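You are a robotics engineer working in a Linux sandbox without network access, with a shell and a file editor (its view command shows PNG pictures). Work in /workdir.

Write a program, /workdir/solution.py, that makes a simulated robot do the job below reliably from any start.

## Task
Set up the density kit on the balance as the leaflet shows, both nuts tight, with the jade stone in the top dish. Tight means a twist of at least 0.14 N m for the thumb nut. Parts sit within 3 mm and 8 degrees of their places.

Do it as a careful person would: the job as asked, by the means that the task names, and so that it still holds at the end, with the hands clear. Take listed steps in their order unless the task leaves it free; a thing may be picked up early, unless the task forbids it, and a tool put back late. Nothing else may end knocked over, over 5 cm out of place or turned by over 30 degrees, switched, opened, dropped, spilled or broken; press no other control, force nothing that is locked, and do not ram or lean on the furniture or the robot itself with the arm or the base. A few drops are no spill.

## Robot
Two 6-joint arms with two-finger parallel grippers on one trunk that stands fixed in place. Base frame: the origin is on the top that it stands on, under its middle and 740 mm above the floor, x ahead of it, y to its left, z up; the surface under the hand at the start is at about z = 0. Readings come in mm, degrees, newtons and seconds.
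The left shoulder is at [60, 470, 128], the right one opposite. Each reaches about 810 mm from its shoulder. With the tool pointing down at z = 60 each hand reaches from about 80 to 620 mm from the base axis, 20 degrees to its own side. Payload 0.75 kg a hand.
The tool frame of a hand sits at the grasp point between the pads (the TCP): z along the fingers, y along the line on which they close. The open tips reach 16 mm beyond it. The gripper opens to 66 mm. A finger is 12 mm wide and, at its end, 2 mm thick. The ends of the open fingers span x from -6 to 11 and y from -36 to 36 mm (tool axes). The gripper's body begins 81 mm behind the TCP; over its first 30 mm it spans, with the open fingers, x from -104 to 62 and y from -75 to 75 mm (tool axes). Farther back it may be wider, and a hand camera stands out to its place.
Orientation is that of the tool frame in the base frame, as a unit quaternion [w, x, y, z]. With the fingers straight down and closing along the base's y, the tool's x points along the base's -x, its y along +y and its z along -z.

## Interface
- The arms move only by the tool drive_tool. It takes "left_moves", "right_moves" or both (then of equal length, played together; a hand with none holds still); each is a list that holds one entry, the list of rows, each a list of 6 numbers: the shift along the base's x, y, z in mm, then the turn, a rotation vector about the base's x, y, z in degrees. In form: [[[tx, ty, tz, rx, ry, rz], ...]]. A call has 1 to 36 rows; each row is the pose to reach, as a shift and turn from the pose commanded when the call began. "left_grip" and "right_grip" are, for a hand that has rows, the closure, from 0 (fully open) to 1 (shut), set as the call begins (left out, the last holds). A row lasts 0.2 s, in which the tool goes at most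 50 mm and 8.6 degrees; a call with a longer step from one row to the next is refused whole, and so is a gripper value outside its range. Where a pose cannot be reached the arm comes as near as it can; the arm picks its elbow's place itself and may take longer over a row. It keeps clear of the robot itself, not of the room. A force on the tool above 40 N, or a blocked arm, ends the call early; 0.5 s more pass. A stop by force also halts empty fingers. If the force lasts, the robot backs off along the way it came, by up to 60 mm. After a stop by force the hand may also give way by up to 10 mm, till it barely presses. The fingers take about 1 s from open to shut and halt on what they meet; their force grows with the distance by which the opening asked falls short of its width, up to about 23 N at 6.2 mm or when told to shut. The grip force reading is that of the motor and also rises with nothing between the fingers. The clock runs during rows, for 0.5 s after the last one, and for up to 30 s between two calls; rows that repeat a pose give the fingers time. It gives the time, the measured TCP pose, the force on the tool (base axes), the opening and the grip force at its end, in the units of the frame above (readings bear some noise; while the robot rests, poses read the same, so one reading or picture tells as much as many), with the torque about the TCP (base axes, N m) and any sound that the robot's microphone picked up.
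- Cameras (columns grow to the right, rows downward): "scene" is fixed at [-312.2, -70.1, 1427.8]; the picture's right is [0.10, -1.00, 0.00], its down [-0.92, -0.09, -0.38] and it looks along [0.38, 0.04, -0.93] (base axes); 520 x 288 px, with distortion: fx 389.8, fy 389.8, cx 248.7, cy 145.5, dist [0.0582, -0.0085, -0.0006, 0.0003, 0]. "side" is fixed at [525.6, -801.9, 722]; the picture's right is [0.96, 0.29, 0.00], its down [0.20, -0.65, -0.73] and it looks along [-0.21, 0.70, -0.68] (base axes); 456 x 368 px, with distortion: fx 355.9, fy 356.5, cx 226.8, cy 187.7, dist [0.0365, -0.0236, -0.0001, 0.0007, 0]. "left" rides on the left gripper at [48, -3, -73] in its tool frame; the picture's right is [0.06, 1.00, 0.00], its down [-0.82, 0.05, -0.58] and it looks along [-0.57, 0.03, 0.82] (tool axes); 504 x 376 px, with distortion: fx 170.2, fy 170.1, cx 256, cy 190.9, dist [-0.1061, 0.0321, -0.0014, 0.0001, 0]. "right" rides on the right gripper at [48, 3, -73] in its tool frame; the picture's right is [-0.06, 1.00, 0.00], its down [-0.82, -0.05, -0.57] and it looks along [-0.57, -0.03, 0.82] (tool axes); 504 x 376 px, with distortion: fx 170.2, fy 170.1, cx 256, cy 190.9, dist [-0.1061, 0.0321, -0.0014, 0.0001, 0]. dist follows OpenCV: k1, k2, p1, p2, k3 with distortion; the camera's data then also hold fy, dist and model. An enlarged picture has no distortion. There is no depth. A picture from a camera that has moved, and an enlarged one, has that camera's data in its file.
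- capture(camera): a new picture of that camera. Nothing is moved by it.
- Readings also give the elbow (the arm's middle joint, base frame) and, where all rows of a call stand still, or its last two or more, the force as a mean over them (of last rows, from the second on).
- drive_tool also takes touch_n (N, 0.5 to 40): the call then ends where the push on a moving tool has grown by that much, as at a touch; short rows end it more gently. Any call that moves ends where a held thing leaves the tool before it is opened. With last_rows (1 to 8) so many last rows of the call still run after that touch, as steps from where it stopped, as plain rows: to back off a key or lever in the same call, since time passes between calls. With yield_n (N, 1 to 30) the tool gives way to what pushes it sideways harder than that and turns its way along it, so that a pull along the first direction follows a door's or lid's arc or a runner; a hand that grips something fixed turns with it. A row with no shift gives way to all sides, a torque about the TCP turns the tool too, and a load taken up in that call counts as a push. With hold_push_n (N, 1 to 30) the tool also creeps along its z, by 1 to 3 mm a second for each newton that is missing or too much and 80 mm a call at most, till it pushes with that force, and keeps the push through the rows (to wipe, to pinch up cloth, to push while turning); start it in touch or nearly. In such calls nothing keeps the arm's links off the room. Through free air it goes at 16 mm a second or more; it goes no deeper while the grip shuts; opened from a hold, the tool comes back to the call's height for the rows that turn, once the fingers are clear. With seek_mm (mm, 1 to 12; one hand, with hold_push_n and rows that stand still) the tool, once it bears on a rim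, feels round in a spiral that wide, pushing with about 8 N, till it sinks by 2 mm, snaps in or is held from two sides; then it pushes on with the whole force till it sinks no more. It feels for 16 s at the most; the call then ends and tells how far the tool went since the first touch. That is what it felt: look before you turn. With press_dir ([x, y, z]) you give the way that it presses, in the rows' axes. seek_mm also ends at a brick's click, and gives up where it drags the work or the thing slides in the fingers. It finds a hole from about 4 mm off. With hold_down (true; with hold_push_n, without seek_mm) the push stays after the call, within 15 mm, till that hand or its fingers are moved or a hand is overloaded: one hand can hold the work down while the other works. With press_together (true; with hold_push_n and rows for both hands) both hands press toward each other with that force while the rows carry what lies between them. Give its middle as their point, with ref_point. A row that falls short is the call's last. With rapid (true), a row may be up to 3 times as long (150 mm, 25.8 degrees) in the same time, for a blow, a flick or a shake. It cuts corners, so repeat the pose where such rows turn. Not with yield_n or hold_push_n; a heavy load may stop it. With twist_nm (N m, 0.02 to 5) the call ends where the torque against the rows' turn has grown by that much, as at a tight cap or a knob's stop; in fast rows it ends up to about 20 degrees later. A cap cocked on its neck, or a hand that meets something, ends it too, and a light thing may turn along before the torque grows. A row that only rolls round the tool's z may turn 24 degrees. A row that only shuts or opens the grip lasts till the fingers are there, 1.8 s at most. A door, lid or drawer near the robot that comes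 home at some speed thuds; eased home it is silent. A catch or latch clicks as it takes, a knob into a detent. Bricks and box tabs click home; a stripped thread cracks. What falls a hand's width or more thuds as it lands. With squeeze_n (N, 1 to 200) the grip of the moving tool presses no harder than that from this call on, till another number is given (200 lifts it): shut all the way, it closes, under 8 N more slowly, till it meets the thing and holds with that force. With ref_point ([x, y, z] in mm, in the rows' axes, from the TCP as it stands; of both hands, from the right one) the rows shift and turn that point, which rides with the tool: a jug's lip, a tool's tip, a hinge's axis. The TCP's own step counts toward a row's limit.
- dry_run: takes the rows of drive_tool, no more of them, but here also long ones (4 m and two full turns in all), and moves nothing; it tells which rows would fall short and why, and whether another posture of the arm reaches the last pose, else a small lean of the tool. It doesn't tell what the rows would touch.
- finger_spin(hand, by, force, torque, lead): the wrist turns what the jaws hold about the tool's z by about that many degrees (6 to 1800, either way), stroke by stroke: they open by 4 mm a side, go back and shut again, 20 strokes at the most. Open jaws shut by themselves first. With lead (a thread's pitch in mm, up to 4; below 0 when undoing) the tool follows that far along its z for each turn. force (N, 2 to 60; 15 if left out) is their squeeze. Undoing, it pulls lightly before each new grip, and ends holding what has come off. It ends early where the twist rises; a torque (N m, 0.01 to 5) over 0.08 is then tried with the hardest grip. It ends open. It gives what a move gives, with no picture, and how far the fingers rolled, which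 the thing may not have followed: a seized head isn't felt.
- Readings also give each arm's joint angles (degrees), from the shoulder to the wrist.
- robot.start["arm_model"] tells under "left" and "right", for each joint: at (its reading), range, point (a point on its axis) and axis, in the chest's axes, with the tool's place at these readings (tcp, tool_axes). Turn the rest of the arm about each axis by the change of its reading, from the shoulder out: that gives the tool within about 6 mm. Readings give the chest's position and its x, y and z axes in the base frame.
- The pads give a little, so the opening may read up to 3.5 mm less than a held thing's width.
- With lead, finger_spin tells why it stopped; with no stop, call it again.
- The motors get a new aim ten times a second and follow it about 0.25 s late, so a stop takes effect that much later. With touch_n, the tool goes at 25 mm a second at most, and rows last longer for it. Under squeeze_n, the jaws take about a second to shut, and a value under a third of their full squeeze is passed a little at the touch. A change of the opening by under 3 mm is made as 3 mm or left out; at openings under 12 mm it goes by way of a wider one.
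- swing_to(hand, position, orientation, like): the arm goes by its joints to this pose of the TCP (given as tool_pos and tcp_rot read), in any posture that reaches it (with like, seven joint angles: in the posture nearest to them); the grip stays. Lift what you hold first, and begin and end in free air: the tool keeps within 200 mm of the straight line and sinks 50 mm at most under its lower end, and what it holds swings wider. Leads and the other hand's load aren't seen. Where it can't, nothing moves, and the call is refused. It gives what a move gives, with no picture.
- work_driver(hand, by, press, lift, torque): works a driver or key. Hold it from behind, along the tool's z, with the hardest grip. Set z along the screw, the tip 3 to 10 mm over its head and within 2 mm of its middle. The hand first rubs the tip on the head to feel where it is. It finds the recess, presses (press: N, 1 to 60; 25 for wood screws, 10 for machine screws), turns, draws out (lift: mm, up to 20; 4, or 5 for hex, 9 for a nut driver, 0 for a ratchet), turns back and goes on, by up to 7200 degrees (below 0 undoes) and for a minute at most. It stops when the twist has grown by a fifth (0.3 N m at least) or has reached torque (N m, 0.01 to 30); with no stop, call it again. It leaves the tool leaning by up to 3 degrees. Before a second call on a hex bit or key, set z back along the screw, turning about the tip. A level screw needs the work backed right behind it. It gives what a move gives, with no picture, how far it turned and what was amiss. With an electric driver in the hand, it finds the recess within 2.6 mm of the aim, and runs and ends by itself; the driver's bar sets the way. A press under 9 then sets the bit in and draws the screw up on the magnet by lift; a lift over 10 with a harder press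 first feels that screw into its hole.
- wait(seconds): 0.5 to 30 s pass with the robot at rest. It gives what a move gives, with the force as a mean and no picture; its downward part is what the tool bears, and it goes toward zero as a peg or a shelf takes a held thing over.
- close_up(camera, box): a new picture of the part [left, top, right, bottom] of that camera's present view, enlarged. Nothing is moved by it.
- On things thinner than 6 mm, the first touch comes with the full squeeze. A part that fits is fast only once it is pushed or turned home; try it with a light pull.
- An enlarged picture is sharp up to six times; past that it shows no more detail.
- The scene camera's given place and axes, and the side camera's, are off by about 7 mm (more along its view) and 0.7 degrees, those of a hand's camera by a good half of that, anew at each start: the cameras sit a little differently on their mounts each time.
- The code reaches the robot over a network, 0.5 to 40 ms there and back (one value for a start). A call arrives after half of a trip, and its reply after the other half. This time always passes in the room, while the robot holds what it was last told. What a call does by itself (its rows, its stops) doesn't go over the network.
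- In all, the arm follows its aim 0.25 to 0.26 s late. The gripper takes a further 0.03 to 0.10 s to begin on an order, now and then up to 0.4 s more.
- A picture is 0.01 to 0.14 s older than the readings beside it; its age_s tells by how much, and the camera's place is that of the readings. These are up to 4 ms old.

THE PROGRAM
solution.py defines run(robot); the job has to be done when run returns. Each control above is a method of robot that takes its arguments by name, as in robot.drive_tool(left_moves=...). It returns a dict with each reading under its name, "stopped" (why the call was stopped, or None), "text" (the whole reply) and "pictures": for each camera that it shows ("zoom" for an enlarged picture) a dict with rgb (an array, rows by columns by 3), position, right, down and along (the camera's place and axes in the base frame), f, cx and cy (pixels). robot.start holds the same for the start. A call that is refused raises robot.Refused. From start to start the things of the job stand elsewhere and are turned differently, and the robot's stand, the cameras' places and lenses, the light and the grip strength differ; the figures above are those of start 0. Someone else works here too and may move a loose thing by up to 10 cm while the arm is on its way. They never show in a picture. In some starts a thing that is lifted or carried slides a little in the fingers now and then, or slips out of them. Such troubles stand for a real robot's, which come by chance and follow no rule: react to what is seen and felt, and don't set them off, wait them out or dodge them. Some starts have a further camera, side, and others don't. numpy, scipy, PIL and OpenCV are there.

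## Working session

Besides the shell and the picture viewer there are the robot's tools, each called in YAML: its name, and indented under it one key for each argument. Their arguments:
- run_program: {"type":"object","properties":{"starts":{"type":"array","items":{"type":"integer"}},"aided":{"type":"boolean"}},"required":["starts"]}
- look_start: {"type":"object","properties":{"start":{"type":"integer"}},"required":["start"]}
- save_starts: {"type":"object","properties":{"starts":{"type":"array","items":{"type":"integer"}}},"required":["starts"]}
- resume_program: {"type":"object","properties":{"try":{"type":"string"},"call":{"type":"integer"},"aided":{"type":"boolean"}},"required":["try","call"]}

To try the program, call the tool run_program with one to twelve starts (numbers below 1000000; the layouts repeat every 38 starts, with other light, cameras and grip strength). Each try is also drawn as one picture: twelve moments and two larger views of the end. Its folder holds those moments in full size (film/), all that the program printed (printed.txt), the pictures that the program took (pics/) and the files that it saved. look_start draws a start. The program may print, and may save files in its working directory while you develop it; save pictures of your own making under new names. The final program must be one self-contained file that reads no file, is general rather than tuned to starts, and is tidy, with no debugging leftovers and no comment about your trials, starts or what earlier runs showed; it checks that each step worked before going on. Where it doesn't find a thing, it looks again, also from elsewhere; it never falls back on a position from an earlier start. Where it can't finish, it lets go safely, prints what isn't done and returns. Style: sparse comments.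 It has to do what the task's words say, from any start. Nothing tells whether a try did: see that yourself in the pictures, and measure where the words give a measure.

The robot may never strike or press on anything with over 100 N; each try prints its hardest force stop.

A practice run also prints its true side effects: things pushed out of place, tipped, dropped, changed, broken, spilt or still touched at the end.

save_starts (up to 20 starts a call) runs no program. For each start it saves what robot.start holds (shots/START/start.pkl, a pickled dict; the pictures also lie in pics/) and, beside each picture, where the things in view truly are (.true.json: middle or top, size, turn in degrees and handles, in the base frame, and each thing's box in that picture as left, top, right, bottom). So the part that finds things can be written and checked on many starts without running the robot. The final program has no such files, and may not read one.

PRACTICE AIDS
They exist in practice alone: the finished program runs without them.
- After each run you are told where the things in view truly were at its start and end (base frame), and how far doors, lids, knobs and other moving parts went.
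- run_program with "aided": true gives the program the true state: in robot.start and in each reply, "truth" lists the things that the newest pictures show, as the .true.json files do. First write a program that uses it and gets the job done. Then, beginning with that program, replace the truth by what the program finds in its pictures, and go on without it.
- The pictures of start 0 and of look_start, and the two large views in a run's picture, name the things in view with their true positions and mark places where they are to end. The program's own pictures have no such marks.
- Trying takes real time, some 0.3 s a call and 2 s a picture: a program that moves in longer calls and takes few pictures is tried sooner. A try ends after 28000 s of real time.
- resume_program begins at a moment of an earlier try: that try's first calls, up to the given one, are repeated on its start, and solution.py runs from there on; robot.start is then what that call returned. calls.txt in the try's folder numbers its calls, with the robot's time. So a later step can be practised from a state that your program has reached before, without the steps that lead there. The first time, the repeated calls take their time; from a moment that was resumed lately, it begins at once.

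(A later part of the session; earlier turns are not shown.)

```bash
cd /workdir; ls; wc -l src/*.py; cat src/a_kin.py
```

```text
an1.py
an4.py
an5.py
an6.py
an_calls.py
an_dry.py
an_id.py
an_lag.py
an_nut.py
an_nz.py
build.py
cal_data.py
cal_fit.py
calls.py
dev.py
dev_tail.py
ed.py
exp1.py
exp2.py
exp3.py
exp4.py
exp_common.py
lg.sh
m_bal.py
m_fing.py
m_hang.py
m_leaf.py
m_parts.py
m_th.py
main_a.py
main_d.py
main_id.py
main_x.py
mont.py
off.py
pics
plans.py
recs.py
runs
sheet.py
shots
solution.py
src
start0
svy.py
t_ck.py
t_det.py
t_det0.py
t_fall.py
t_mem.py
t_plan.py
t_show.py
t_why.py
tmp
truth.py
v.py
   154 src/a_kin.py
   466 src/b_vision.py
   237 src/c_models.py
   158 src/d_belief.py
   223 src/e_arm.py
   339 src/f_plan.py
   221 src/g_eyes.py
   755 src/h_job.py
  2553 total
import re
from itertools import product
from types import SimpleNamespace

import cv2
import numpy as np
from scipy.spatial import ConvexHull
from scipy.spatial.transform import Rotation

# ---------------------------------------------------------------- poses (4x4, mm and degrees)
UP = np.array([0.0, 0.0, 1.0])


def unit(v):
    v = np.asarray(v, float)
    return v / np.maximum(np.linalg.norm(v, axis=-1, keepdims=True), 1e-12)


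def norm(v):
    return float(np.linalg.norm(v))


def wrap(a, period=360.0):
    return (a + period / 2) % period - period / 2


def pose(p=(0, 0, 0), R=None):
    T = np.eye(4)
    T[:3, 3] = p
    if R is not None:
        T[:3, :3] = R
    return T


def shift(x=0.0, y=0.0, z=0.0):
    return pose((x, y, z))


def raised(T, height):
    return shift(z=height) @ T


def turn(v):
    return pose(R=cv2.Rodrigues(np.radians(np.asarray(v, float)))[0])


def _axis_turn(a, i, j):
    c, s = np.cos(np.radians(a)), np.sin(np.radians(a))
    T = np.eye(4)
    T[i, i] = T[j, j] = c
    T[j, i], T[i, j] = s, -s
    return T


def rx(a):
    return _axis_turn(a, 1, 2)


def ry(a):
    return _axis_turn(a, 2, 0)


def rz(a):
    return _axis_turn(a, 0, 1)


def inv(T):
    return pose(-T[:3, :3].T @ T[:3, 3], T[:3, :3].T)


def apply(T, P):
    return np.asarray(P, float) @ T[:3, :3].T + T[:3, 3]


def rotvec(T):
    return Rotation.from_matrix(T[:3, :3]).as_rotvec(degrees=True)


def diff(A, B):
    """Shift and turn, in the outer frame, that take pose B to pose A."""
    return np.r_[A[:3, 3] - B[:3, 3], rotvec(A[:3, :3] @ B[:3, :3].T)]


def moved(T, d):
    return pose(T[:3, 3] + d[:3], turn(d[3:])[:3, :3] @ T[:3, :3])


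def yaw_of(T):
    return float(np.degrees(np.arctan2(T[1, 0] - T[0, 1], T[0, 0] + T[1, 1])))


def angle(a, b):
    return float(np.degrees(np.arccos(np.clip(unit(a) @ unit(b), -1, 1))))


def from_quat(p, q):
    return pose(p, Rotation.from_quat([q[1], q[2], q[3], q[0]]).as_matrix())


def to_quat(T):
    x, y, z, w = Rotation.from_matrix(T[:3, :3]).as_quat()
    return [float(w), float(x), float(y), float(z)]


# ---------------------------------------------------------------- the arms' geometry
UPPER, FORE, HAND = (59.55, 0, 300.0), 300.0, 199.7
Q_LOW = np.array([-175, -104, 2, -175, -105, -175.0])
Q_HIGH = np.array([175, 70, 178, 175, 126, 175.0])


def chain(base, q):
    """Frames of the six joints and of the TCP."""
    out, T = [], pose(base)
    for step in (rz(q[0]), ry(q[1]), pose(UPPER) @ ry(q[2]), shift(z=FORE) @ rz(q[3]), ry(q[4]), rz(q[5]),
                 shift(z=HAND)):
        T = T @ step
        out.append(T)
    return out


def fk(base, q):
    return chain(base, q)[-1]


def jacobian(base, q):
    """TCP shift (mm) and turn (degrees) for one degree of each joint."""
    F = chain(base, q)
    axes = np.array([F[j][:3, k] for j, k in enumerate((2, 1, 1, 2, 1, 2))])
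    arms = F[6][:3, 3] - np.array([f[:3, 3] for f in F[:6]])
    return np.vstack([np.radians(np.cross(axes, arms)).T, axes.T])


def ik(base, T, near=None):
    """Elbow-up joint angles for a TCP pose, or None out of reach."""
    w = T[:3, 3] - HAND * T[:3, 2] - base
    up, r, d = np.hypot(UPPER[0], UPPER[2]), np.hypot(w[0], w[1]), norm(w)
    if not 60 < d < up + FORE - 0.2:
        return None
    inner = np.degrees(np.arccos((up * up + d * d - FORE * FORE) / (2 * up * d)))
    bend = 180 - np.degrees(np.arccos((up * up + FORE * FORE - d * d) / (2 * up * FORE)))
    crook = np.degrees(np.arctan2(UPPER[0], UPPER[2]))
    q1 = np.degrees(np.arctan2(w[1], w[0]))
    q2 = np.degrees(np.arctan2(r, w[2])) - inner - crook
    q3 = bend + crook
    M = (rz(q1) @ ry(q2 + q3))[:3, :3].T @ T[:3, :3]
    q5 = np.degrees(np.arccos(np.clip(M[2, 2], -1, 1)))
    q4 = np.degrees(np.arctan2(M[1, 2], M[0, 2]))
    q6 = np.degrees(np.arctan2(M[2, 1], -M[2, 0]))
    q = np.array([q1, q2, q3, q4, q5, q6])
    if near is not None:
        if near[4] < 0:
            q[3:] = q4 + 180, -q5, q6 + 180
        q[[3, 5]] = near[[3, 5]] + wrap(q[[3, 5]] - near[[3, 5]])
    return q
```

```bash
cd /workdir; cat src/e_arm.py
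```

```text
# ---------------------------------------------------------------- driving the soft arms
class Trouble(Exception):
    pass


def gravity(base, q):
    """The torques (N m) that the arm's own weight puts on its joints."""
    F = chain(base, q)
    torque = np.zeros(6)
    for k, centre, mass in ((1, (30, 0, 210), 0.8), (2, (0, 0, 105), 0.32), (3, (0, 0, -50), 0.41),
                            (4, (0, 0, 45), 0.12), (5, (-12, 0, 100), 0.75)):
        for j in range(1, k + 1):
            (x, y, _), axis = apply(F[k], centre) - F[j][:3, 3], F[j][:3, (2, 1, 1, 2, 1, 2)[j]]
            torque[j] += 0.00981 * mass * (x * axis[1] - y * axis[0])
    return torque


class Lag:
    """How far each joint's aim has to lead it, learnt from every free move.

    Each joint has a constant, a sag, friction, friction under load and a passing drift. The last six numbers tell how
    far the pose that the robot holds as commanded lies off the one reckoned here."""
    DRIFT = np.array([0.09, 0.1, 0.13, 0.1, 0.12, 0.1])
    OFFSET = np.arange(30, 36)

    def __init__(self, base, q):
        self.base = base
        self.x = np.r_[0.05, 0, 0.17, 0, 0, 0, -0.186, 0.64, 0.072, 0, -0.05, -0.06, 0.125, 0.08, 0,
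                       0, -0.4, 0.1, 0, 0, -0.05, -0.55, 0.18, 0, 0, 0, 0, 0.11, 0, 0, np.zeros(6)]
        sags = 0, 0.025, 0.025, 0.15, 0.2, 0
        self.P = spread(*np.ravel([(0.05, s, 0.08, s / 2, d) for s, d in zip(sags, self.DRIFT)]), *np.zeros(6))
        self.restart(q, 2)

    def terms(self, q, way):
        H, K = np.zeros((6, 36)), np.linalg.pinv(jacobian(self.base, q), 1e-3)
        for j, load in enumerate(gravity(self.base, q)):
            H[j, 5 * j:5 * j + 5] = 1, load, way[j], way[j] * abs(load), 1
        H[:, 30:] = -np.c_[K[:, :3], K[:, 3:] @ fk(self.base, q)[:3, :3]]
        return H

    def lead(self, q, way):
        return self.terms(q, way) @ self.x

    def fade(self, index, keep, sigma):
        self.x[index] *= keep
        self.P[index] *= keep
        self.P[:, index] *= keep
        self.P[index, index] += np.square(sigma)

    def learn(self, q, way, seen):
        miss = jacobian(self.base, q) @ (seen - self.lead(q, way))
        if norm(miss[:3]) > 7 or norm(miss[3:]) > 2.5:
            self.fade(self.OFFSET, 1, np.repeat([norm(miss[:3]), norm(miss[3:])], 3) / 2)
        self.fade(np.arange(4, 30, 5), 0.7, 0.71 * self.DRIFT)
        self.fade(np.arange(0, 30, 5), 0.99, 0.012)
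        for h, lag in zip(self.terms(q, way)[way != 0], seen[way != 0]):
            doubt = h @ self.P @ h + 0.11 ** 2
            doubt = max(doubt, (lag - h @ self.x) ** 2 / 9)
            gain = self.P @ h / doubt
            self.x += gain * (lag - h @ self.x)
            self.P -= np.outer(gain, h @ self.P)

    def restart(self, q, doubt=1):
        """At the start and after a stop, the robot takes the measured pose and half of the sag as commanded."""
        self.fade(self.OFFSET, 0, doubt * np.array([1.5, 1.5, 2, 0.3, 0.3, 0.3]))
        sag = jacobian(self.base, q) @ self.lead(q, np.zeros(6))
        self.x[self.OFFSET] = np.r_[sag[:3], sag[3:] @ fk(self.base, q)[:3, :3]] / 2


class Arm:
    def __init__(self, robot, belief, side):
        self.robot, self.side, self.sign = robot, side, 1 if side == 'left' else -1
        self.base = np.array([60, 470 * self.sign, 128.0])
        self.reply, self.width = robot.start, robot.start[side + '_grip_width']
        self.aim = self.read_pose(robot.start)
        self.hand = Hand(belief, self.base, ik(self.base, self.aim))
        self.lag, self.known = Lag(self.base, self.hand.q), False
        self.held, self.held_width, self.unseen, self.misses = None, 52.0, 0, []
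        self.wide = Picture(robot.start['pictures'][side])
        self.camera = Node(belief, self.hand, inv(self.aim) @ self.wide.given, spread(3, 3, 6, 0.4, 0.4, 0.4))

    def read_pose(self, reply):
        return from_quat(reply[self.side + '_tool_pos'], reply[self.side + '_tcp_rot'])

    @property
    def q(self):
        """The joints' true angles, as far as they are known."""
        return self.hand.q + self.hand.error

    def take(self, reply):
        if self.side + '_tool_pos' not in reply:
            return
        self.reply, self.width = reply, reply[self.side + '_grip_width']
        coarse = np.array(reply[self.side + '_joint angles'])[[0, 1, 3, 4, 5, 6]]
        coarse[[0, 3, 5]] *= -self.sign
        q = ik(self.base, self.read_pose(reply), coarse)
        self.hand.read(coarse if q is None else q)

    @property
    def gripping(self):
        return self.width > 0.6 * self.held_width

    @property
    def push(self):
        """The force (N) with which the tool bears down, the joints' friction included."""
        return self.reply[self.side + '_force'][2]

    @property
    def bears(self):
        return self.push > 12

    @property
    def twist(self):
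        """The torque (N m) with which the held thing resists a clockwise turn about the vertical."""
        z = self.hand.pose[:3, 2]
        return float(z @ self.reply[self.side + '_torque'] / z[2])

    def joints(self, T):
        return ik(self.base, T, self.q)

    def aim_for(self, q, way):
        read = q - self.hand.error
        read = read + self.lag.lead(read, way)
        read[2] = max(read[2], 17)
        return fk(self.base, np.clip(read, Q_LOW, Q_HIGH))

    def send(self, aims, **options):
        """Play the commanded poses, in as few calls as the tool allows; gives the reason for a stop."""
        aims = list(aims)
        for _ in range(40):
            rows, last = [], np.zeros(6)
            while aims and len(rows) < 36 and norm(last[3:]) < 140:
                row = diff(aims[0], self.aim)
                share = max(norm(row[:3] - last[:3]) / 48, norm(row[3:] - last[3:]) / 8.3)
                if share > 1:
                    row = last + (row - last) / np.ceil(share)
                else:
                    aims.pop(0)
                rows.append(row)
                last = row
            reply = self.robot.drive_tool(**{self.side + '_moves': [np.round(rows, 4).tolist()]}, **options)
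            self.aim = moved(self.aim, last)
            self.take(reply)
            if reply['stopped']:
                self.aim = self.read_pose(reply)
                self.lag.restart(self.hand.q)
                return reply['stopped']
            if 'out of reach' in reply['text']:
                self.lag.fade(Lag.OFFSET, 1, (5, 5, 5, 1, 1, 1))
            if not aims:
                break
        return None

    def meets_itself(self, T):
        """Whether the robot would hold the tool back from the pose T near the arm's own foot or the mast."""
        out = min(((T[:3, 3] - foot) * (1, 1, 0) for foot in (self.base, np.zeros(3))), key=norm)
        if norm(out) > 235 or T[2, 3] > 125:
            return False
        high, low = (ik(self.base, pose(-5 * unit(out)) @ raised(T, height)) for height in (120, -2))
        if high is None or low is None:
            return True
        path = [*np.linspace(self.q, high, 7)[1:], (high + low) / 2, low]
        rows = [diff(self.aim_for(q, np.zeros(6)), self.aim).tolist() for q in path]
        short = re.search(r'fall short: rows? ([\d, ]+)', self.robot.dry_run(**{self.side + '_moves': [rows]})['text'])
        return bool(short) and str(len(rows)) in re.findall(r'\d+', short[1])

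    def follow(self, path, pace=1.0, free=True, rest=2, **options):
        """Run through the true joint angles of the path, leading each joint by its lag."""
        path = np.array([self.q] + list(path))
        poses = [fk(self.base, q) for q in path]
        steps = [diff(b, a) for a, b in zip(poses, poses[1:])]
        length = np.r_[0, np.cumsum([max(norm(d[:3]) / 36, norm(d[3:]) / 7.2, np.abs(dq).max() / 7.2, 1e-6) / pace
                                     for d, dq in zip(steps, np.diff(path, axis=0))])]
        n = max(1, int(np.ceil(length[-1] + min(length[-1], 2.5) - 0.3)))
        speed = np.minimum(np.minimum(np.arange(n) + 1.0, 0.7 * (n - np.arange(n))), 3)
        at = np.r_[0, np.cumsum(speed)] / speed.sum() * length[-1]
        points = np.array([np.interp(at, length, column) for column in path.T]).T
        idle = np.ptp(path, axis=0) < 0.04
        aims, way = [], np.zeros(6)
        for before, q in zip(points, points[1:]):
            way = np.where(idle, 0, np.where(np.abs(q - before) > 0.002, np.sign(q - before), way))
            if not aims:
                aims.append(self.aim_for(before, 0.6 * way))
            aims.append(self.aim_for(q, way))
        return self.arrive(aims + aims[-1:] * rest, way * (np.abs(path[-1] - path[0]) > 0.3) * free, **options)

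    def arrive(self, aims, way, **options):
        stopped = self.send(aims, **options)
        q = self.hand.q
        if way.any() and not stopped and not self.bears:
            self.lag.learn(q, way, ik(self.base, self.aim, q) - q)
        return stopped

    def hop(self, T, rise, free=True):
        """Up and down again onto the pose T, so that each joint comes in from the same side every time."""
        high, low = self.line(raised(T, rise))[-1], self.line(T)[-1]
        way = np.where(low - high < -0.05, -1.0, 1.0)
        back = high - way * np.maximum(np.array([0.3, 0, 0, 0.5, 0.3, 0.5]) - np.abs(low - high), 0)
        down = [self.aim_for(high + share * (low - high), way) for share in (0, 0, 0.35, 0.65, 0.87, 1, 1)]
        return self.arrive([self.aim_for(back, -way)] * 3 + down, way * free)

    def line(self, T, start=None):
        """Joint angles along the straight way of the tool to the pose T."""
        start = self.hand.pose if start is None else start
        d = diff(T, start)
        n = int(max(norm(d[:3]) / 12, norm(d[3:]) / 5)) + 1
        path = [self.joints(moved(start, d * (i + 1) / n)) for i in range(n)]
        if any(q is None for q in path):
            raise Trouble('the %s arm does not reach that far' % self.side)
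        return path

    def relax(self):
        """Take the push off whatever the tool bears on."""
        self.send([self.aim_for(self.q, np.zeros(6))] * 2)

    def grip(self, width, squeeze=200):
        self.send([self.aim], **{self.side + '_grip': float(np.clip(1 - width / 66, 0, 1))}, squeeze_n=squeeze)

    @property
    def parts(self):
        return gripper(self.hand.pose, self.width)
```

```bash
cd /workdir; cat src/h_job.py | sed -n 1,400p
```

```text
# ---------------------------------------------------------------- the job
def step(name, base, seat, gate, slack, short=0.0, lift=45, ahead=0.0):
    """The hand sets the part down short of its seat by short. From gate above that it is in a hole with that slack,
    which is sought first at ahead beyond where the hand's camera sees it."""
    return SimpleNamespace(name=name, base=base, seat=seat, gate=gate, slack=slack, short=short, lift=lift, ahead=ahead)


THREAD, PITCH = 4.8, 0.8
FULL_TURN = 360 * THREAD / PITCH
NUT_SQUEEZE = 24  # the fingers slip before the twist overloads the frame's pin
STEPS = [
    step('collar', 'balance', shift(z=41.5), 22.5, 0.9),
    step('frame', 'balance', shift(z=53), 11, 0.8),
    step('weight', 'frame', shift(79.7, 0, 12), 11, 0.9, ahead=0.8),
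    step('weight', 'frame', shift(-79.7, 0, 12), 11, 0.9, ahead=0.8),
    step('bridge', 'balance', shift(z=36.5), 5, 0.5),
    step('beaker', 'bridge', shift(z=39), 6, 1.0),
    step('post', 'bridge', shift(0, -43.1, 39), 16, 0.35),
    step('thermometer', 'post', shift(0, 25, 9.6), 68, 0.9, lift=80, ahead=0.6),
    step('bar', 'frame', shift(z=129), 22, 0.7),
    step('nut', 'frame', shift(50, 0, 139), 12 - THREAD, 0.7, THREAD),
    step('nut', 'frame', shift(-50, 0, 139), 12 - THREAD, 0.7, THREAD),
    step('hanger', 'bar', shift(z=-92), 102, 1.5, lift=112),
    step('dish', 'hanger', shift(z=112), 7, 0.8),
    step('jade', 'dish', shift(z=11.5), 3, 3.5, 3.5),
]
STORED = {
    'thermometer': step('thermometer', 'holder', shift(-5, -6, 60), 68, 0.9),
    'hanger': step('hanger', 'holder', shift(52, -6, 26), 102, 1.5),
}
TIPS = (4, 0, 12)
GRID = np.mgrid[-3:3.1:0.25, -3:3.1:0.25].reshape(2, -1).T
ROCKING = spread(0.3, 0.3, 0.4, 2.5, 2.5, 1)
ASTRAY = spread(2, 2, 2, 3, 3, 3)


class Job:
    def __init__(self, robot):
        self.robot, self.belief = robot, Belief()
        self.arms = [Arm(robot, self.belief, side) for side in ('left', 'right')]
        names = ['balance', 'holder', 'leaflet'] + [s.name for s in STEPS]
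        self.things = [Thing(self.belief, name) for name in names]
        for name, s in STORED.items():
            self.the(name).put(self.the('holder'), s.seat, spread(1, 1, 0.4, 1, 1, 0.1))
            self.the(name).located = True
        self.eyes = Eyes(robot, self.belief, self.arms, self.things)
        self.plan = Planner(self.arms, self.things)
        self.placed, self.last, self.ready, self.inspected = {}, self.arms[0], False, False

    def the(self, name):
        return next(t for t in self.things if t.name == name)

    # ------------------------------------------------------------ moving about
    @staticmethod
    def moving(arm, stopped):
        if stopped:
            raise Trouble('the %s arm was stopped: %s' % (arm.side, stopped))

    def go(self, arm, T, **options):
        self.moving(arm, arm.follow(*self.plan.way(arm, T), **options))

    def slide(self, arm, T, pace=0.4, **options):
        self.moving(arm, arm.follow(arm.line(T), pace, **options))

    def hop(self, arm, T, rise, free=True):
        self.moving(arm, arm.hop(T, rise, free))

    def back_off(self, arm, height):
        """Straight up, as far as the arm reaches."""
        for T in (raised(arm.hand.pose, share * height) for share in (1, 0.7, 0.45, 0.2)):
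            if arm.joints(T) is not None:
                return self.slide(arm, T)

    def rise(self):
        """Both hands up over all that may stand on the table."""
        for arm in self.arms:
            for q in self.plan.above(arm, arm.q, 210 - arm.hand.pose[2, 3]) if arm.hand.pose[2, 3] < 190 else ():
                self.go(arm, fk(arm.base, q), rest=0)

    def park(self, arm):
        T = shift(300, 480 * arm.sign - 20, 300) @ ry(175)
        if norm(diff(T, arm.hand.pose)[:3]) > 30 and not arm.held:
            self.go(arm, T, rest=0)

    def use(self, arm):
        self.park(self.plan.other(arm))
        self.last = arm

    def view(self, arm, point, distance, taken=(), floor=0):
        """Bring the hand's camera to see the point; gives the tool's pose, or None."""
        T = self.plan.view(arm, point, distance, taken, floor)[1]
        if T is not None:
            self.use(arm)
            self.go(arm, T)
        return T

    # ------------------------------------------------------------ finding
    def learn_arm(self, arm):
        """Learn the camera's place on the hand, then the joints' offsets from views of the balance."""
        for width in (26, 66):
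            arm.grip(width)
            self.eyes.calibrate(arm)
        balance, taken, good = self.the('balance'), [], 0
        floor = 0 if all(t.found for t in self.things) else 175
        for distance in (260, 220, 190, 190, 240):
            T = self.view(arm, apply(balance.pose, (0, -15, 42)), distance, taken, floor) if good < 3 else None
            if T is not None:
                taken.append(T)
                good += bool(self.eyes.match(balance, self.eyes.picture(arm, bounds(balance, 15)), arm))
        if not good:
            balance.located = False
            raise Trouble('the %s hand does not see the balance' % arm.side)
        arm.known = True

    def look_at(self, point, distance, share, taken=(), floor=0):
        """Bring the empty hand before the point that sees the greatest share(arm, pose); gives that arm or None."""
        best = NEVER, None, None
        for arm in [a for a in self.arms if not a.held]:
            cost, T = self.plan.view(arm, point, distance, taken, floor, lambda *view: 10 * share(*view))
            best = min(best, (cost + (arm is not self.last), T, arm), key=lambda b: b[0])
        _, T, arm = best
        if arm:
            self.use(arm)
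            arm.grip(66)
            self.go(arm, T)
        return arm

    def look_closely(self, thing, taken=()):
        distance = 130 + np.ptp(bounds(thing), axis=0).max() / 2
        return self.look_at(thing.middle, distance, lambda arm, T: self.eyes.shows(arm, T, thing), taken)

    def examine(self, thing):
        """Tell from near by how a fallen thing lies."""
        arm, middle, points = self.look_closely(thing), thing.middle, bounds(thing, 22)
        if arm:
            dud = thing.name, thing.pose[:3, 3]
            self.lose(thing)
            self.eyes.search(arm, (middle[:2] - 20, middle[:2] + 20), self.eyes.picture(arm, points))
            self.eyes.duds += [dud] * (not thing.found)

    def search(self, wanted, near=None):
        """Look for the things until they are found: round the point near first, then all over the table."""
        self.eyes.expect(near)
        for k in range(13):
            if all(t.found for t in wanted):
                break
            self.rise()
            if k in (0 if near is None else 2, 8):
                for arm in self.arms:
                    self.park(arm)
                self.eyes.search(self.eyes, TABLE)
            else:
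                point, odds = self.eyes.likeliest()
                arm = self.look_at(point, 340, lambda arm, T: odds @ self.eyes.sees(arm, T, PLACES) / odds.sum(), (), 190)
                if arm:
                    self.eyes.search(arm, np.clip((point[:2] - 190, point[:2] + 190), *TABLE))
            for thing in wanted:
                if thing.found and thing.fell:
                    self.examine(thing)

    def seek(self, thing, s):
        """Find a part: in a seat over which it was lost, or on the table."""
        last = thing.pose
        for home in [h for h in (s, STORED.get(s.name)) if h and thing.fell]:
            base, seat = self.seat_of(home)
            if base.found and norm((base.pose @ seat - last)[:2, 3]) < 25:
                thing.put(base, seat @ shift(z=home.short), spread(1, 1, 1.5, 1, 1, 0.1))
                thing.located = True
                arm = self.look_closely(thing)
                if arm and self.see(arm, thing, 2):
                    return
                thing.put(None, last, np.eye(6))
                self.lose(thing)
        root = thing.root if thing.located else thing
        self.search([root], root.middle if root.pose[:2, 3].any() else None)

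    def lose(self, thing, fell=False):
        thing.hang_on(None)
        thing.located, thing.fell, thing.turned, thing.firm = False, thing.fell or fell, 0.0, 0

    # ------------------------------------------------------------ looking
    def see(self, arm, thing, doubt=0.0):
        """Look at a thing that stands somewhere, perhaps up to some times doubt (mm) off where it is believed."""
        margin = 4 + 2.5 * (doubt + np.sqrt(np.diag(self.belief.doubt(thing, arm.camera))[:3].max()))
        pic = self.eyes.picture(arm, bounds(thing, margin))
        wider = spread(doubt, doubt, 0.7 * doubt, 1, 1, doubt / 2) if doubt else None
        if thing.parent in self.things:
            self.eyes.match(thing.parent, pic, arm, wider)
        return self.eyes.match(thing, pic, arm, wider)

    def see_held(self, arm, pic=None, jolt=1):
        """Find how the held thing sits between the fingers, in which it may slide and pivot."""
        thing = arm.held
        pads = shift(4, 0, 10)
        thing.loosen(about(thing.local, pads, spread(0.1, 0.02, 0.1, 0.05, 0.25 * jolt, 0.05)))
        pic = pic or self.eyes.picture(arm, bounds(thing, 8))
        seen = self.eyes.match(thing, pic, arm, about(thing.local, pads, spread(2, 0.2, 2, 1, 5, 1)))
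        if seen is False:
            wider = about(thing.local, pads, spread(4, 0.3, 4, 1.5, 12, 1.5))
            if thing.name == 'frame':
                wider += about(thing.local, pose(pads[:3, 3], thing.local[:3, :3]), spread(0, 0, 0, 0, 0, 14))
            seen = self.eyes.match(thing, self.eyes.picture(arm, bounds(thing, 30)), arm, wider)
        arm.unseen = 0 if seen else arm.unseen + (seen is False)
        if arm.unseen > 2 or not arm.gripping:
            raise Trouble('the %s is not seen in the hand' % thing.name)
        return seen

    def see_kit(self, arm, points):
        """Fit the balance and all that is on it in one picture; gives the picture and what fitted."""
        pic, seen = self.eyes.picture(arm, points), {}
        for thing in [self.the('balance'), *self.placed.values()]:
            rocks = thing.name == 'frame'
            if thing.parent:
                thing.loosen(spread(0.03, 0.03, 0.03, *[0.12 if rocks else 0.04] * 3))
            seen[thing] = self.eyes.match(thing, pic, arm, ROCKING if rocks else None)
            if rocks and seen[thing] is False:
                seen[thing] = self.eyes.match(thing, pic, arm, spread(0.5, 0.5, 3, 5, 5, 3))
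            thing.missed = 0 if seen[thing] else thing.missed + (seen[thing] is False)
        return pic, seen

    def see_seat(self, arm, base, seat, s, whole=False, jolt=1):
        """One picture of the held thing where it meets the rim of its seat, and of what is round that."""
        thing = arm.held
        low, high = thing.shape.skin()[1:]
        level = np.clip(s.gate - self.stance(thing, base, seat, s)[1], 0, high[2] - 5)
        reach = np.maximum(high[:2] + 6, 42 if base.name == 'bar' else 26)
        points = [corners(thing.pose, *zip(np.r_[low[:2], level] - 3, np.r_[high[:2] + 3, min(high[2], level + 25)])),
                  corners(base.pose @ seat, *zip(np.r_[-reach, max(s.gate - 24, -6)], np.r_[reach, s.gate]))]
        if whole:
            points += [bounds(t) for t in (base, thing, base.root)]
        pic, seen = self.see_kit(arm, np.vstack(points))
        if base not in seen:
            seen[base] = self.eyes.match(base, pic, arm)
        self.see_held(arm, pic, jolt)
        return any(seen.values())

    # ------------------------------------------------------------ taking and setting down
    def settle(self, arm, goal, point, limits, tries=5):
        """Hop until the point, carried by the tool, is within the limits of where the tool's pose goal has it.

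        The goal is raised where the tool comes to bear on something."""
        bias = np.zeros(6)
        for attempt in range(tries + 1):
            miss = np.r_[apply(arm.hand.pose, point) - apply(goal, point), diff(arm.hand.pose, goal)[3:]]
            share = np.abs(miss) / limits
            if arm.bears:
                goal, miss[2], bias[2] = raised(goal, max(miss[2] + 0.6, 0)), 0, 0
            elif max(norm(share[:2]), *share[2:]) < 1 + 0.1 * attempt:
                return True
            bias += 0.3 * np.clip(miss, -2, 2) * (attempt > 0)
            if attempt < tries:
                self.hop(arm, moved(goal, -bias), 5)
        return False

    def close_on(self, arm, thing, G, width):
        arm.grip(0)
        if not width - 5 < arm.width < width + 3:
            raise Trouble('the grip on the %s reads %.1f mm' % (thing.name, arm.width))
        thing.hang_on(arm.hand)
        arm.held, arm.held_width, arm.unseen = thing, arm.width, 0
        A = adjoint(G @ shift(4, 0, 10))
        thing.loosen(A @ spread(0.5, 2, 0.4, 1.5, 1.0, 2 * (thing.kind.period > 0 or G[2, 2] > -0.5)) @ A.T)
        off = untwist(inv(G @ shift(4, 0, 10)) @ inv(thing.local) @ shift(4, 0, 10))
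        H = np.linalg.inv(spread(99, 0.25, 99, 0.6, 99, 0.6 if thing.name in ('bar', 'bridge', 'post') else 99))
        self.belief.learn(np.linalg.inv(A) @ self.belief.between(thing, arm.hand), H, H @ off)

    def still_there(self, arm, thing, doubt, blind=False):
        """Make sure of the thing below the hand, or else give it up as moved."""
        seen = self.see(arm, thing, doubt)
        if seen is False or not (seen or blind):
            if self.see(arm, thing, 12):
                return
            self.eyes.duds.append((thing.name, thing.pose[:3, 3]))
            if thing.parent is self.the('holder') and not self.see(arm, thing.parent):
                thing = thing.parent
            self.lose(thing)
            raise Trouble('the %s is not where it was' % thing.name)

    def pick(self, arm, thing, G, width, lift, spare=18):
        self.use(arm)
        arm.grip(min(66, width + spare))
        self.go(arm, raised(thing.pose @ G, 45))
        self.still_there(arm, thing, 7)
        arm.misses.append(thing.pose @ G)
        for height in (24, 7):
            if norm((thing.pose @ G - arm.hand.pose)[:2, 3]) > 20:
                raise Trouble('the %s has been moved' % thing.name)
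            self.slide(arm, raised(thing.pose @ G, height))
            self.still_there(arm, thing, 0, True)
            if height > 10:
                self.settle(arm, raised(thing.pose @ G, height), TIPS, (3.5, 3.5, 6, 2, 2, 2))
        self.slide(arm, thing.pose @ G, 0.2)
        self.settle(arm, thing.pose @ G, TIPS, (1.5, 1.5, 1.1, 1.5, 1.5, 1.5))
        if norm((thing.pose @ G - arm.hand.pose)[:3, 3]) > 4.5:
            raise Trouble('the %s hand does not get at the %s' % (arm.side, thing.name))
        home = thing.pose
        self.close_on(arm, thing, G, width)
        arm.misses.pop()
        self.draw_out(arm, home, 0, lift)

    def draw_out(self, arm, home, start, end):
        """Lift the held thing along the axis of the pose home, keeping its foot on that axis."""
        thing = arm.held
        for height in np.linspace(start, end, int(np.ceil((end - start) / 45)) + 1)[1:]:
            self.slide(arm, raised(home, height) @ inv(thing.local))
            self.see_held(arm)
            if thing.name == 'hanger' and 60 < height < 85:
                self.settle(arm, raised(home, height) @ inv(thing.local), thing.local[:3, 3], (1.5, 1.5, 4, 2, 2, 4))

    def let_go(self, arm, base, seat=None, slack=0.0):
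        thing = arm.held
        arm.relax()
        thing.hang_on(base)
        # A hard grip that is opened at once flicks light things away.
        arm.grip(0, 3)
        arm.held = None
        arm.grip(min(66, arm.width + 13))
        if seat is not None:
            thing.put(base, seat, spread(slack / 2, slack / 2, 0.5, 0.5, 0.5, 1))
        self.back_off(arm, 30)

    def put_down(self, arm, X):
        thing = arm.held
        self.go(arm, raised(X, 40) @ inv(thing.local))
        self.see_held(arm)
        self.slide(arm, raised(X, 5) @ inv(thing.local))
        self.settle(arm, raised(X, 5) @ inv(thing.local), TIPS, (4, 4, 3, 1.2, 1.2, 4))
        self.slide(arm, raised(X, -2.5) @ inv(thing.local), 0.2, free=False, rest=1)
        self.let_go(arm, None)
        thing.lay(moved(X, diff(thing.pose, X) * (1, 1, 0, 0, 0, 1)), 3, 3)

    # ------------------------------------------------------------ fitting a part into its seat
    @staticmethod
    def stance(thing, base, seat, s):
        """How the thing misses its seat at the level of the rim, and its height over the seat."""
        T = inv(seat) @ thing.on(base)
        x, y, _ = apply(T, (0, 0, np.clip(s.gate - T[2, 3], 0, s.gate)))
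        return np.array([x, y, 0, 0, 0, yaw_of(T) * (thing.kind.period > 0)]), T[2, 3]

    @staticmethod
    def over(arm, base, seat, height, aside=np.zeros(6)):
        """The tool's pose that has the held thing at the height over its seat."""
        return base.pose @ seat @ shift(z=height) @ twist(aside) @ inv(arm.held.local)

    def sink(self, arm, base, seat, s, aside):
        """Lower the held thing in its hole as far as it goes; gives the height left."""
        now, stride = self.stance(arm.held, base, seat, s)[1], 6
        for _ in range(10):
            goal = self.over(arm, base, seat, max(now - stride, -1.5 if now < 8 else 3), aside)
            self.slide(arm, goal, 0.25, free=False, rest=1)
            before, now = now, self.stance(arm.held, base, seat, s)[1]
            if now < 0.8 or now > before - 1.5:
                break
            stride = min(2 * stride, 25)
        self.see_seat(arm, base, seat, s)
        return self.stance(arm.held, base, seat, s)[1]

    def touch_rim(self, thing, base, seat, s):
        """Take in that the held thing bears on the rim of its seat."""
        T = inv(seat) @ thing.on(base)
        self.belief.pin(thing, base, seat @ raised(T, s.gate - T[2, 3]), (99, 99, 0.8, 99, 99, 99))

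    def tap(self, arm, base, seat, s):
        """Tap the held thing onto its seat, learning from each miss where the arm lands and where the hole is."""
        level, bias, odds, aloft, deep, idle, press = s.gate, np.zeros(6), None, True, 0, 0.0, 0.0
        for k in range(26):
            if odds is None:
                odds = (1 + ((GRID - (s.ahead, 0)) ** 2).sum(1) / 0.7) ** -2.2
            aside = np.r_[max(GRID, key=lambda p: odds @ np.exp(-((GRID - p) ** 2).sum(1) / 0.7)), 0, 0, 0, 0]
            low = level + 3 if aloft else max(level - 4.5, -2) - press
            self.hop(arm, self.over(arm, base, seat, low, aside - bias), max(level + 4 - low, 5) + press / 2, aloft)
            self.see_seat(arm, base, seat, s, whole=k % 9 == 8, jolt=1 if aloft else 3)
            miss, now = self.stance(arm.held, base, seat, s)
            if not aloft and (now < level - 2 or now < 1.5) and norm(miss[:2]) < s.slack + 2.5:
                level = now if now < 0.8 else self.sink(arm, base, seat, s, aside - bias)
                if level < 1.5:
                    return True
                odds = None
                continue
            deep += max(level, now) < min(0.35 * s.gate, 5.5)
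            if deep == 2:
                return True
            if aloft:
                idle, press = max(idle, arm.push), max(press, 0.6 * min(now - low, 6))
            else:
                touches, high = arm.push > idle + 2.5, max(now - level, 0)
                press = np.clip(press + 0.35 * (idle + 4 - arm.push) + 0.6 * high * (not touches), 0, 12)
                if level == s.gate and -1.5 < now - level < (6 if touches else 1.5):
                    self.touch_rim(arm.held, base, seat, s)
                    miss, _ = self.stance(arm.held, base, seat, s)
                trust = 0.7 if touches else 0.45 * (high < 1.5)
                odds = odds * (1 - trust * np.exp(-((GRID - miss[:2]) ** 2).sum(1) / (2 * s.slack ** 2)))
            bias += (0.5 if k == 0 else max(0.4, 0.8 - 0.1 * k)) * np.clip(miss - aside, -2.5, 2.5)
            aloft = level > s.gate - 2 and norm((miss - aside)[:2]) > 1.6 + 0.1 * k
        return False

    def insert(self, arm, base, seat, s):
        thing = arm.held
```

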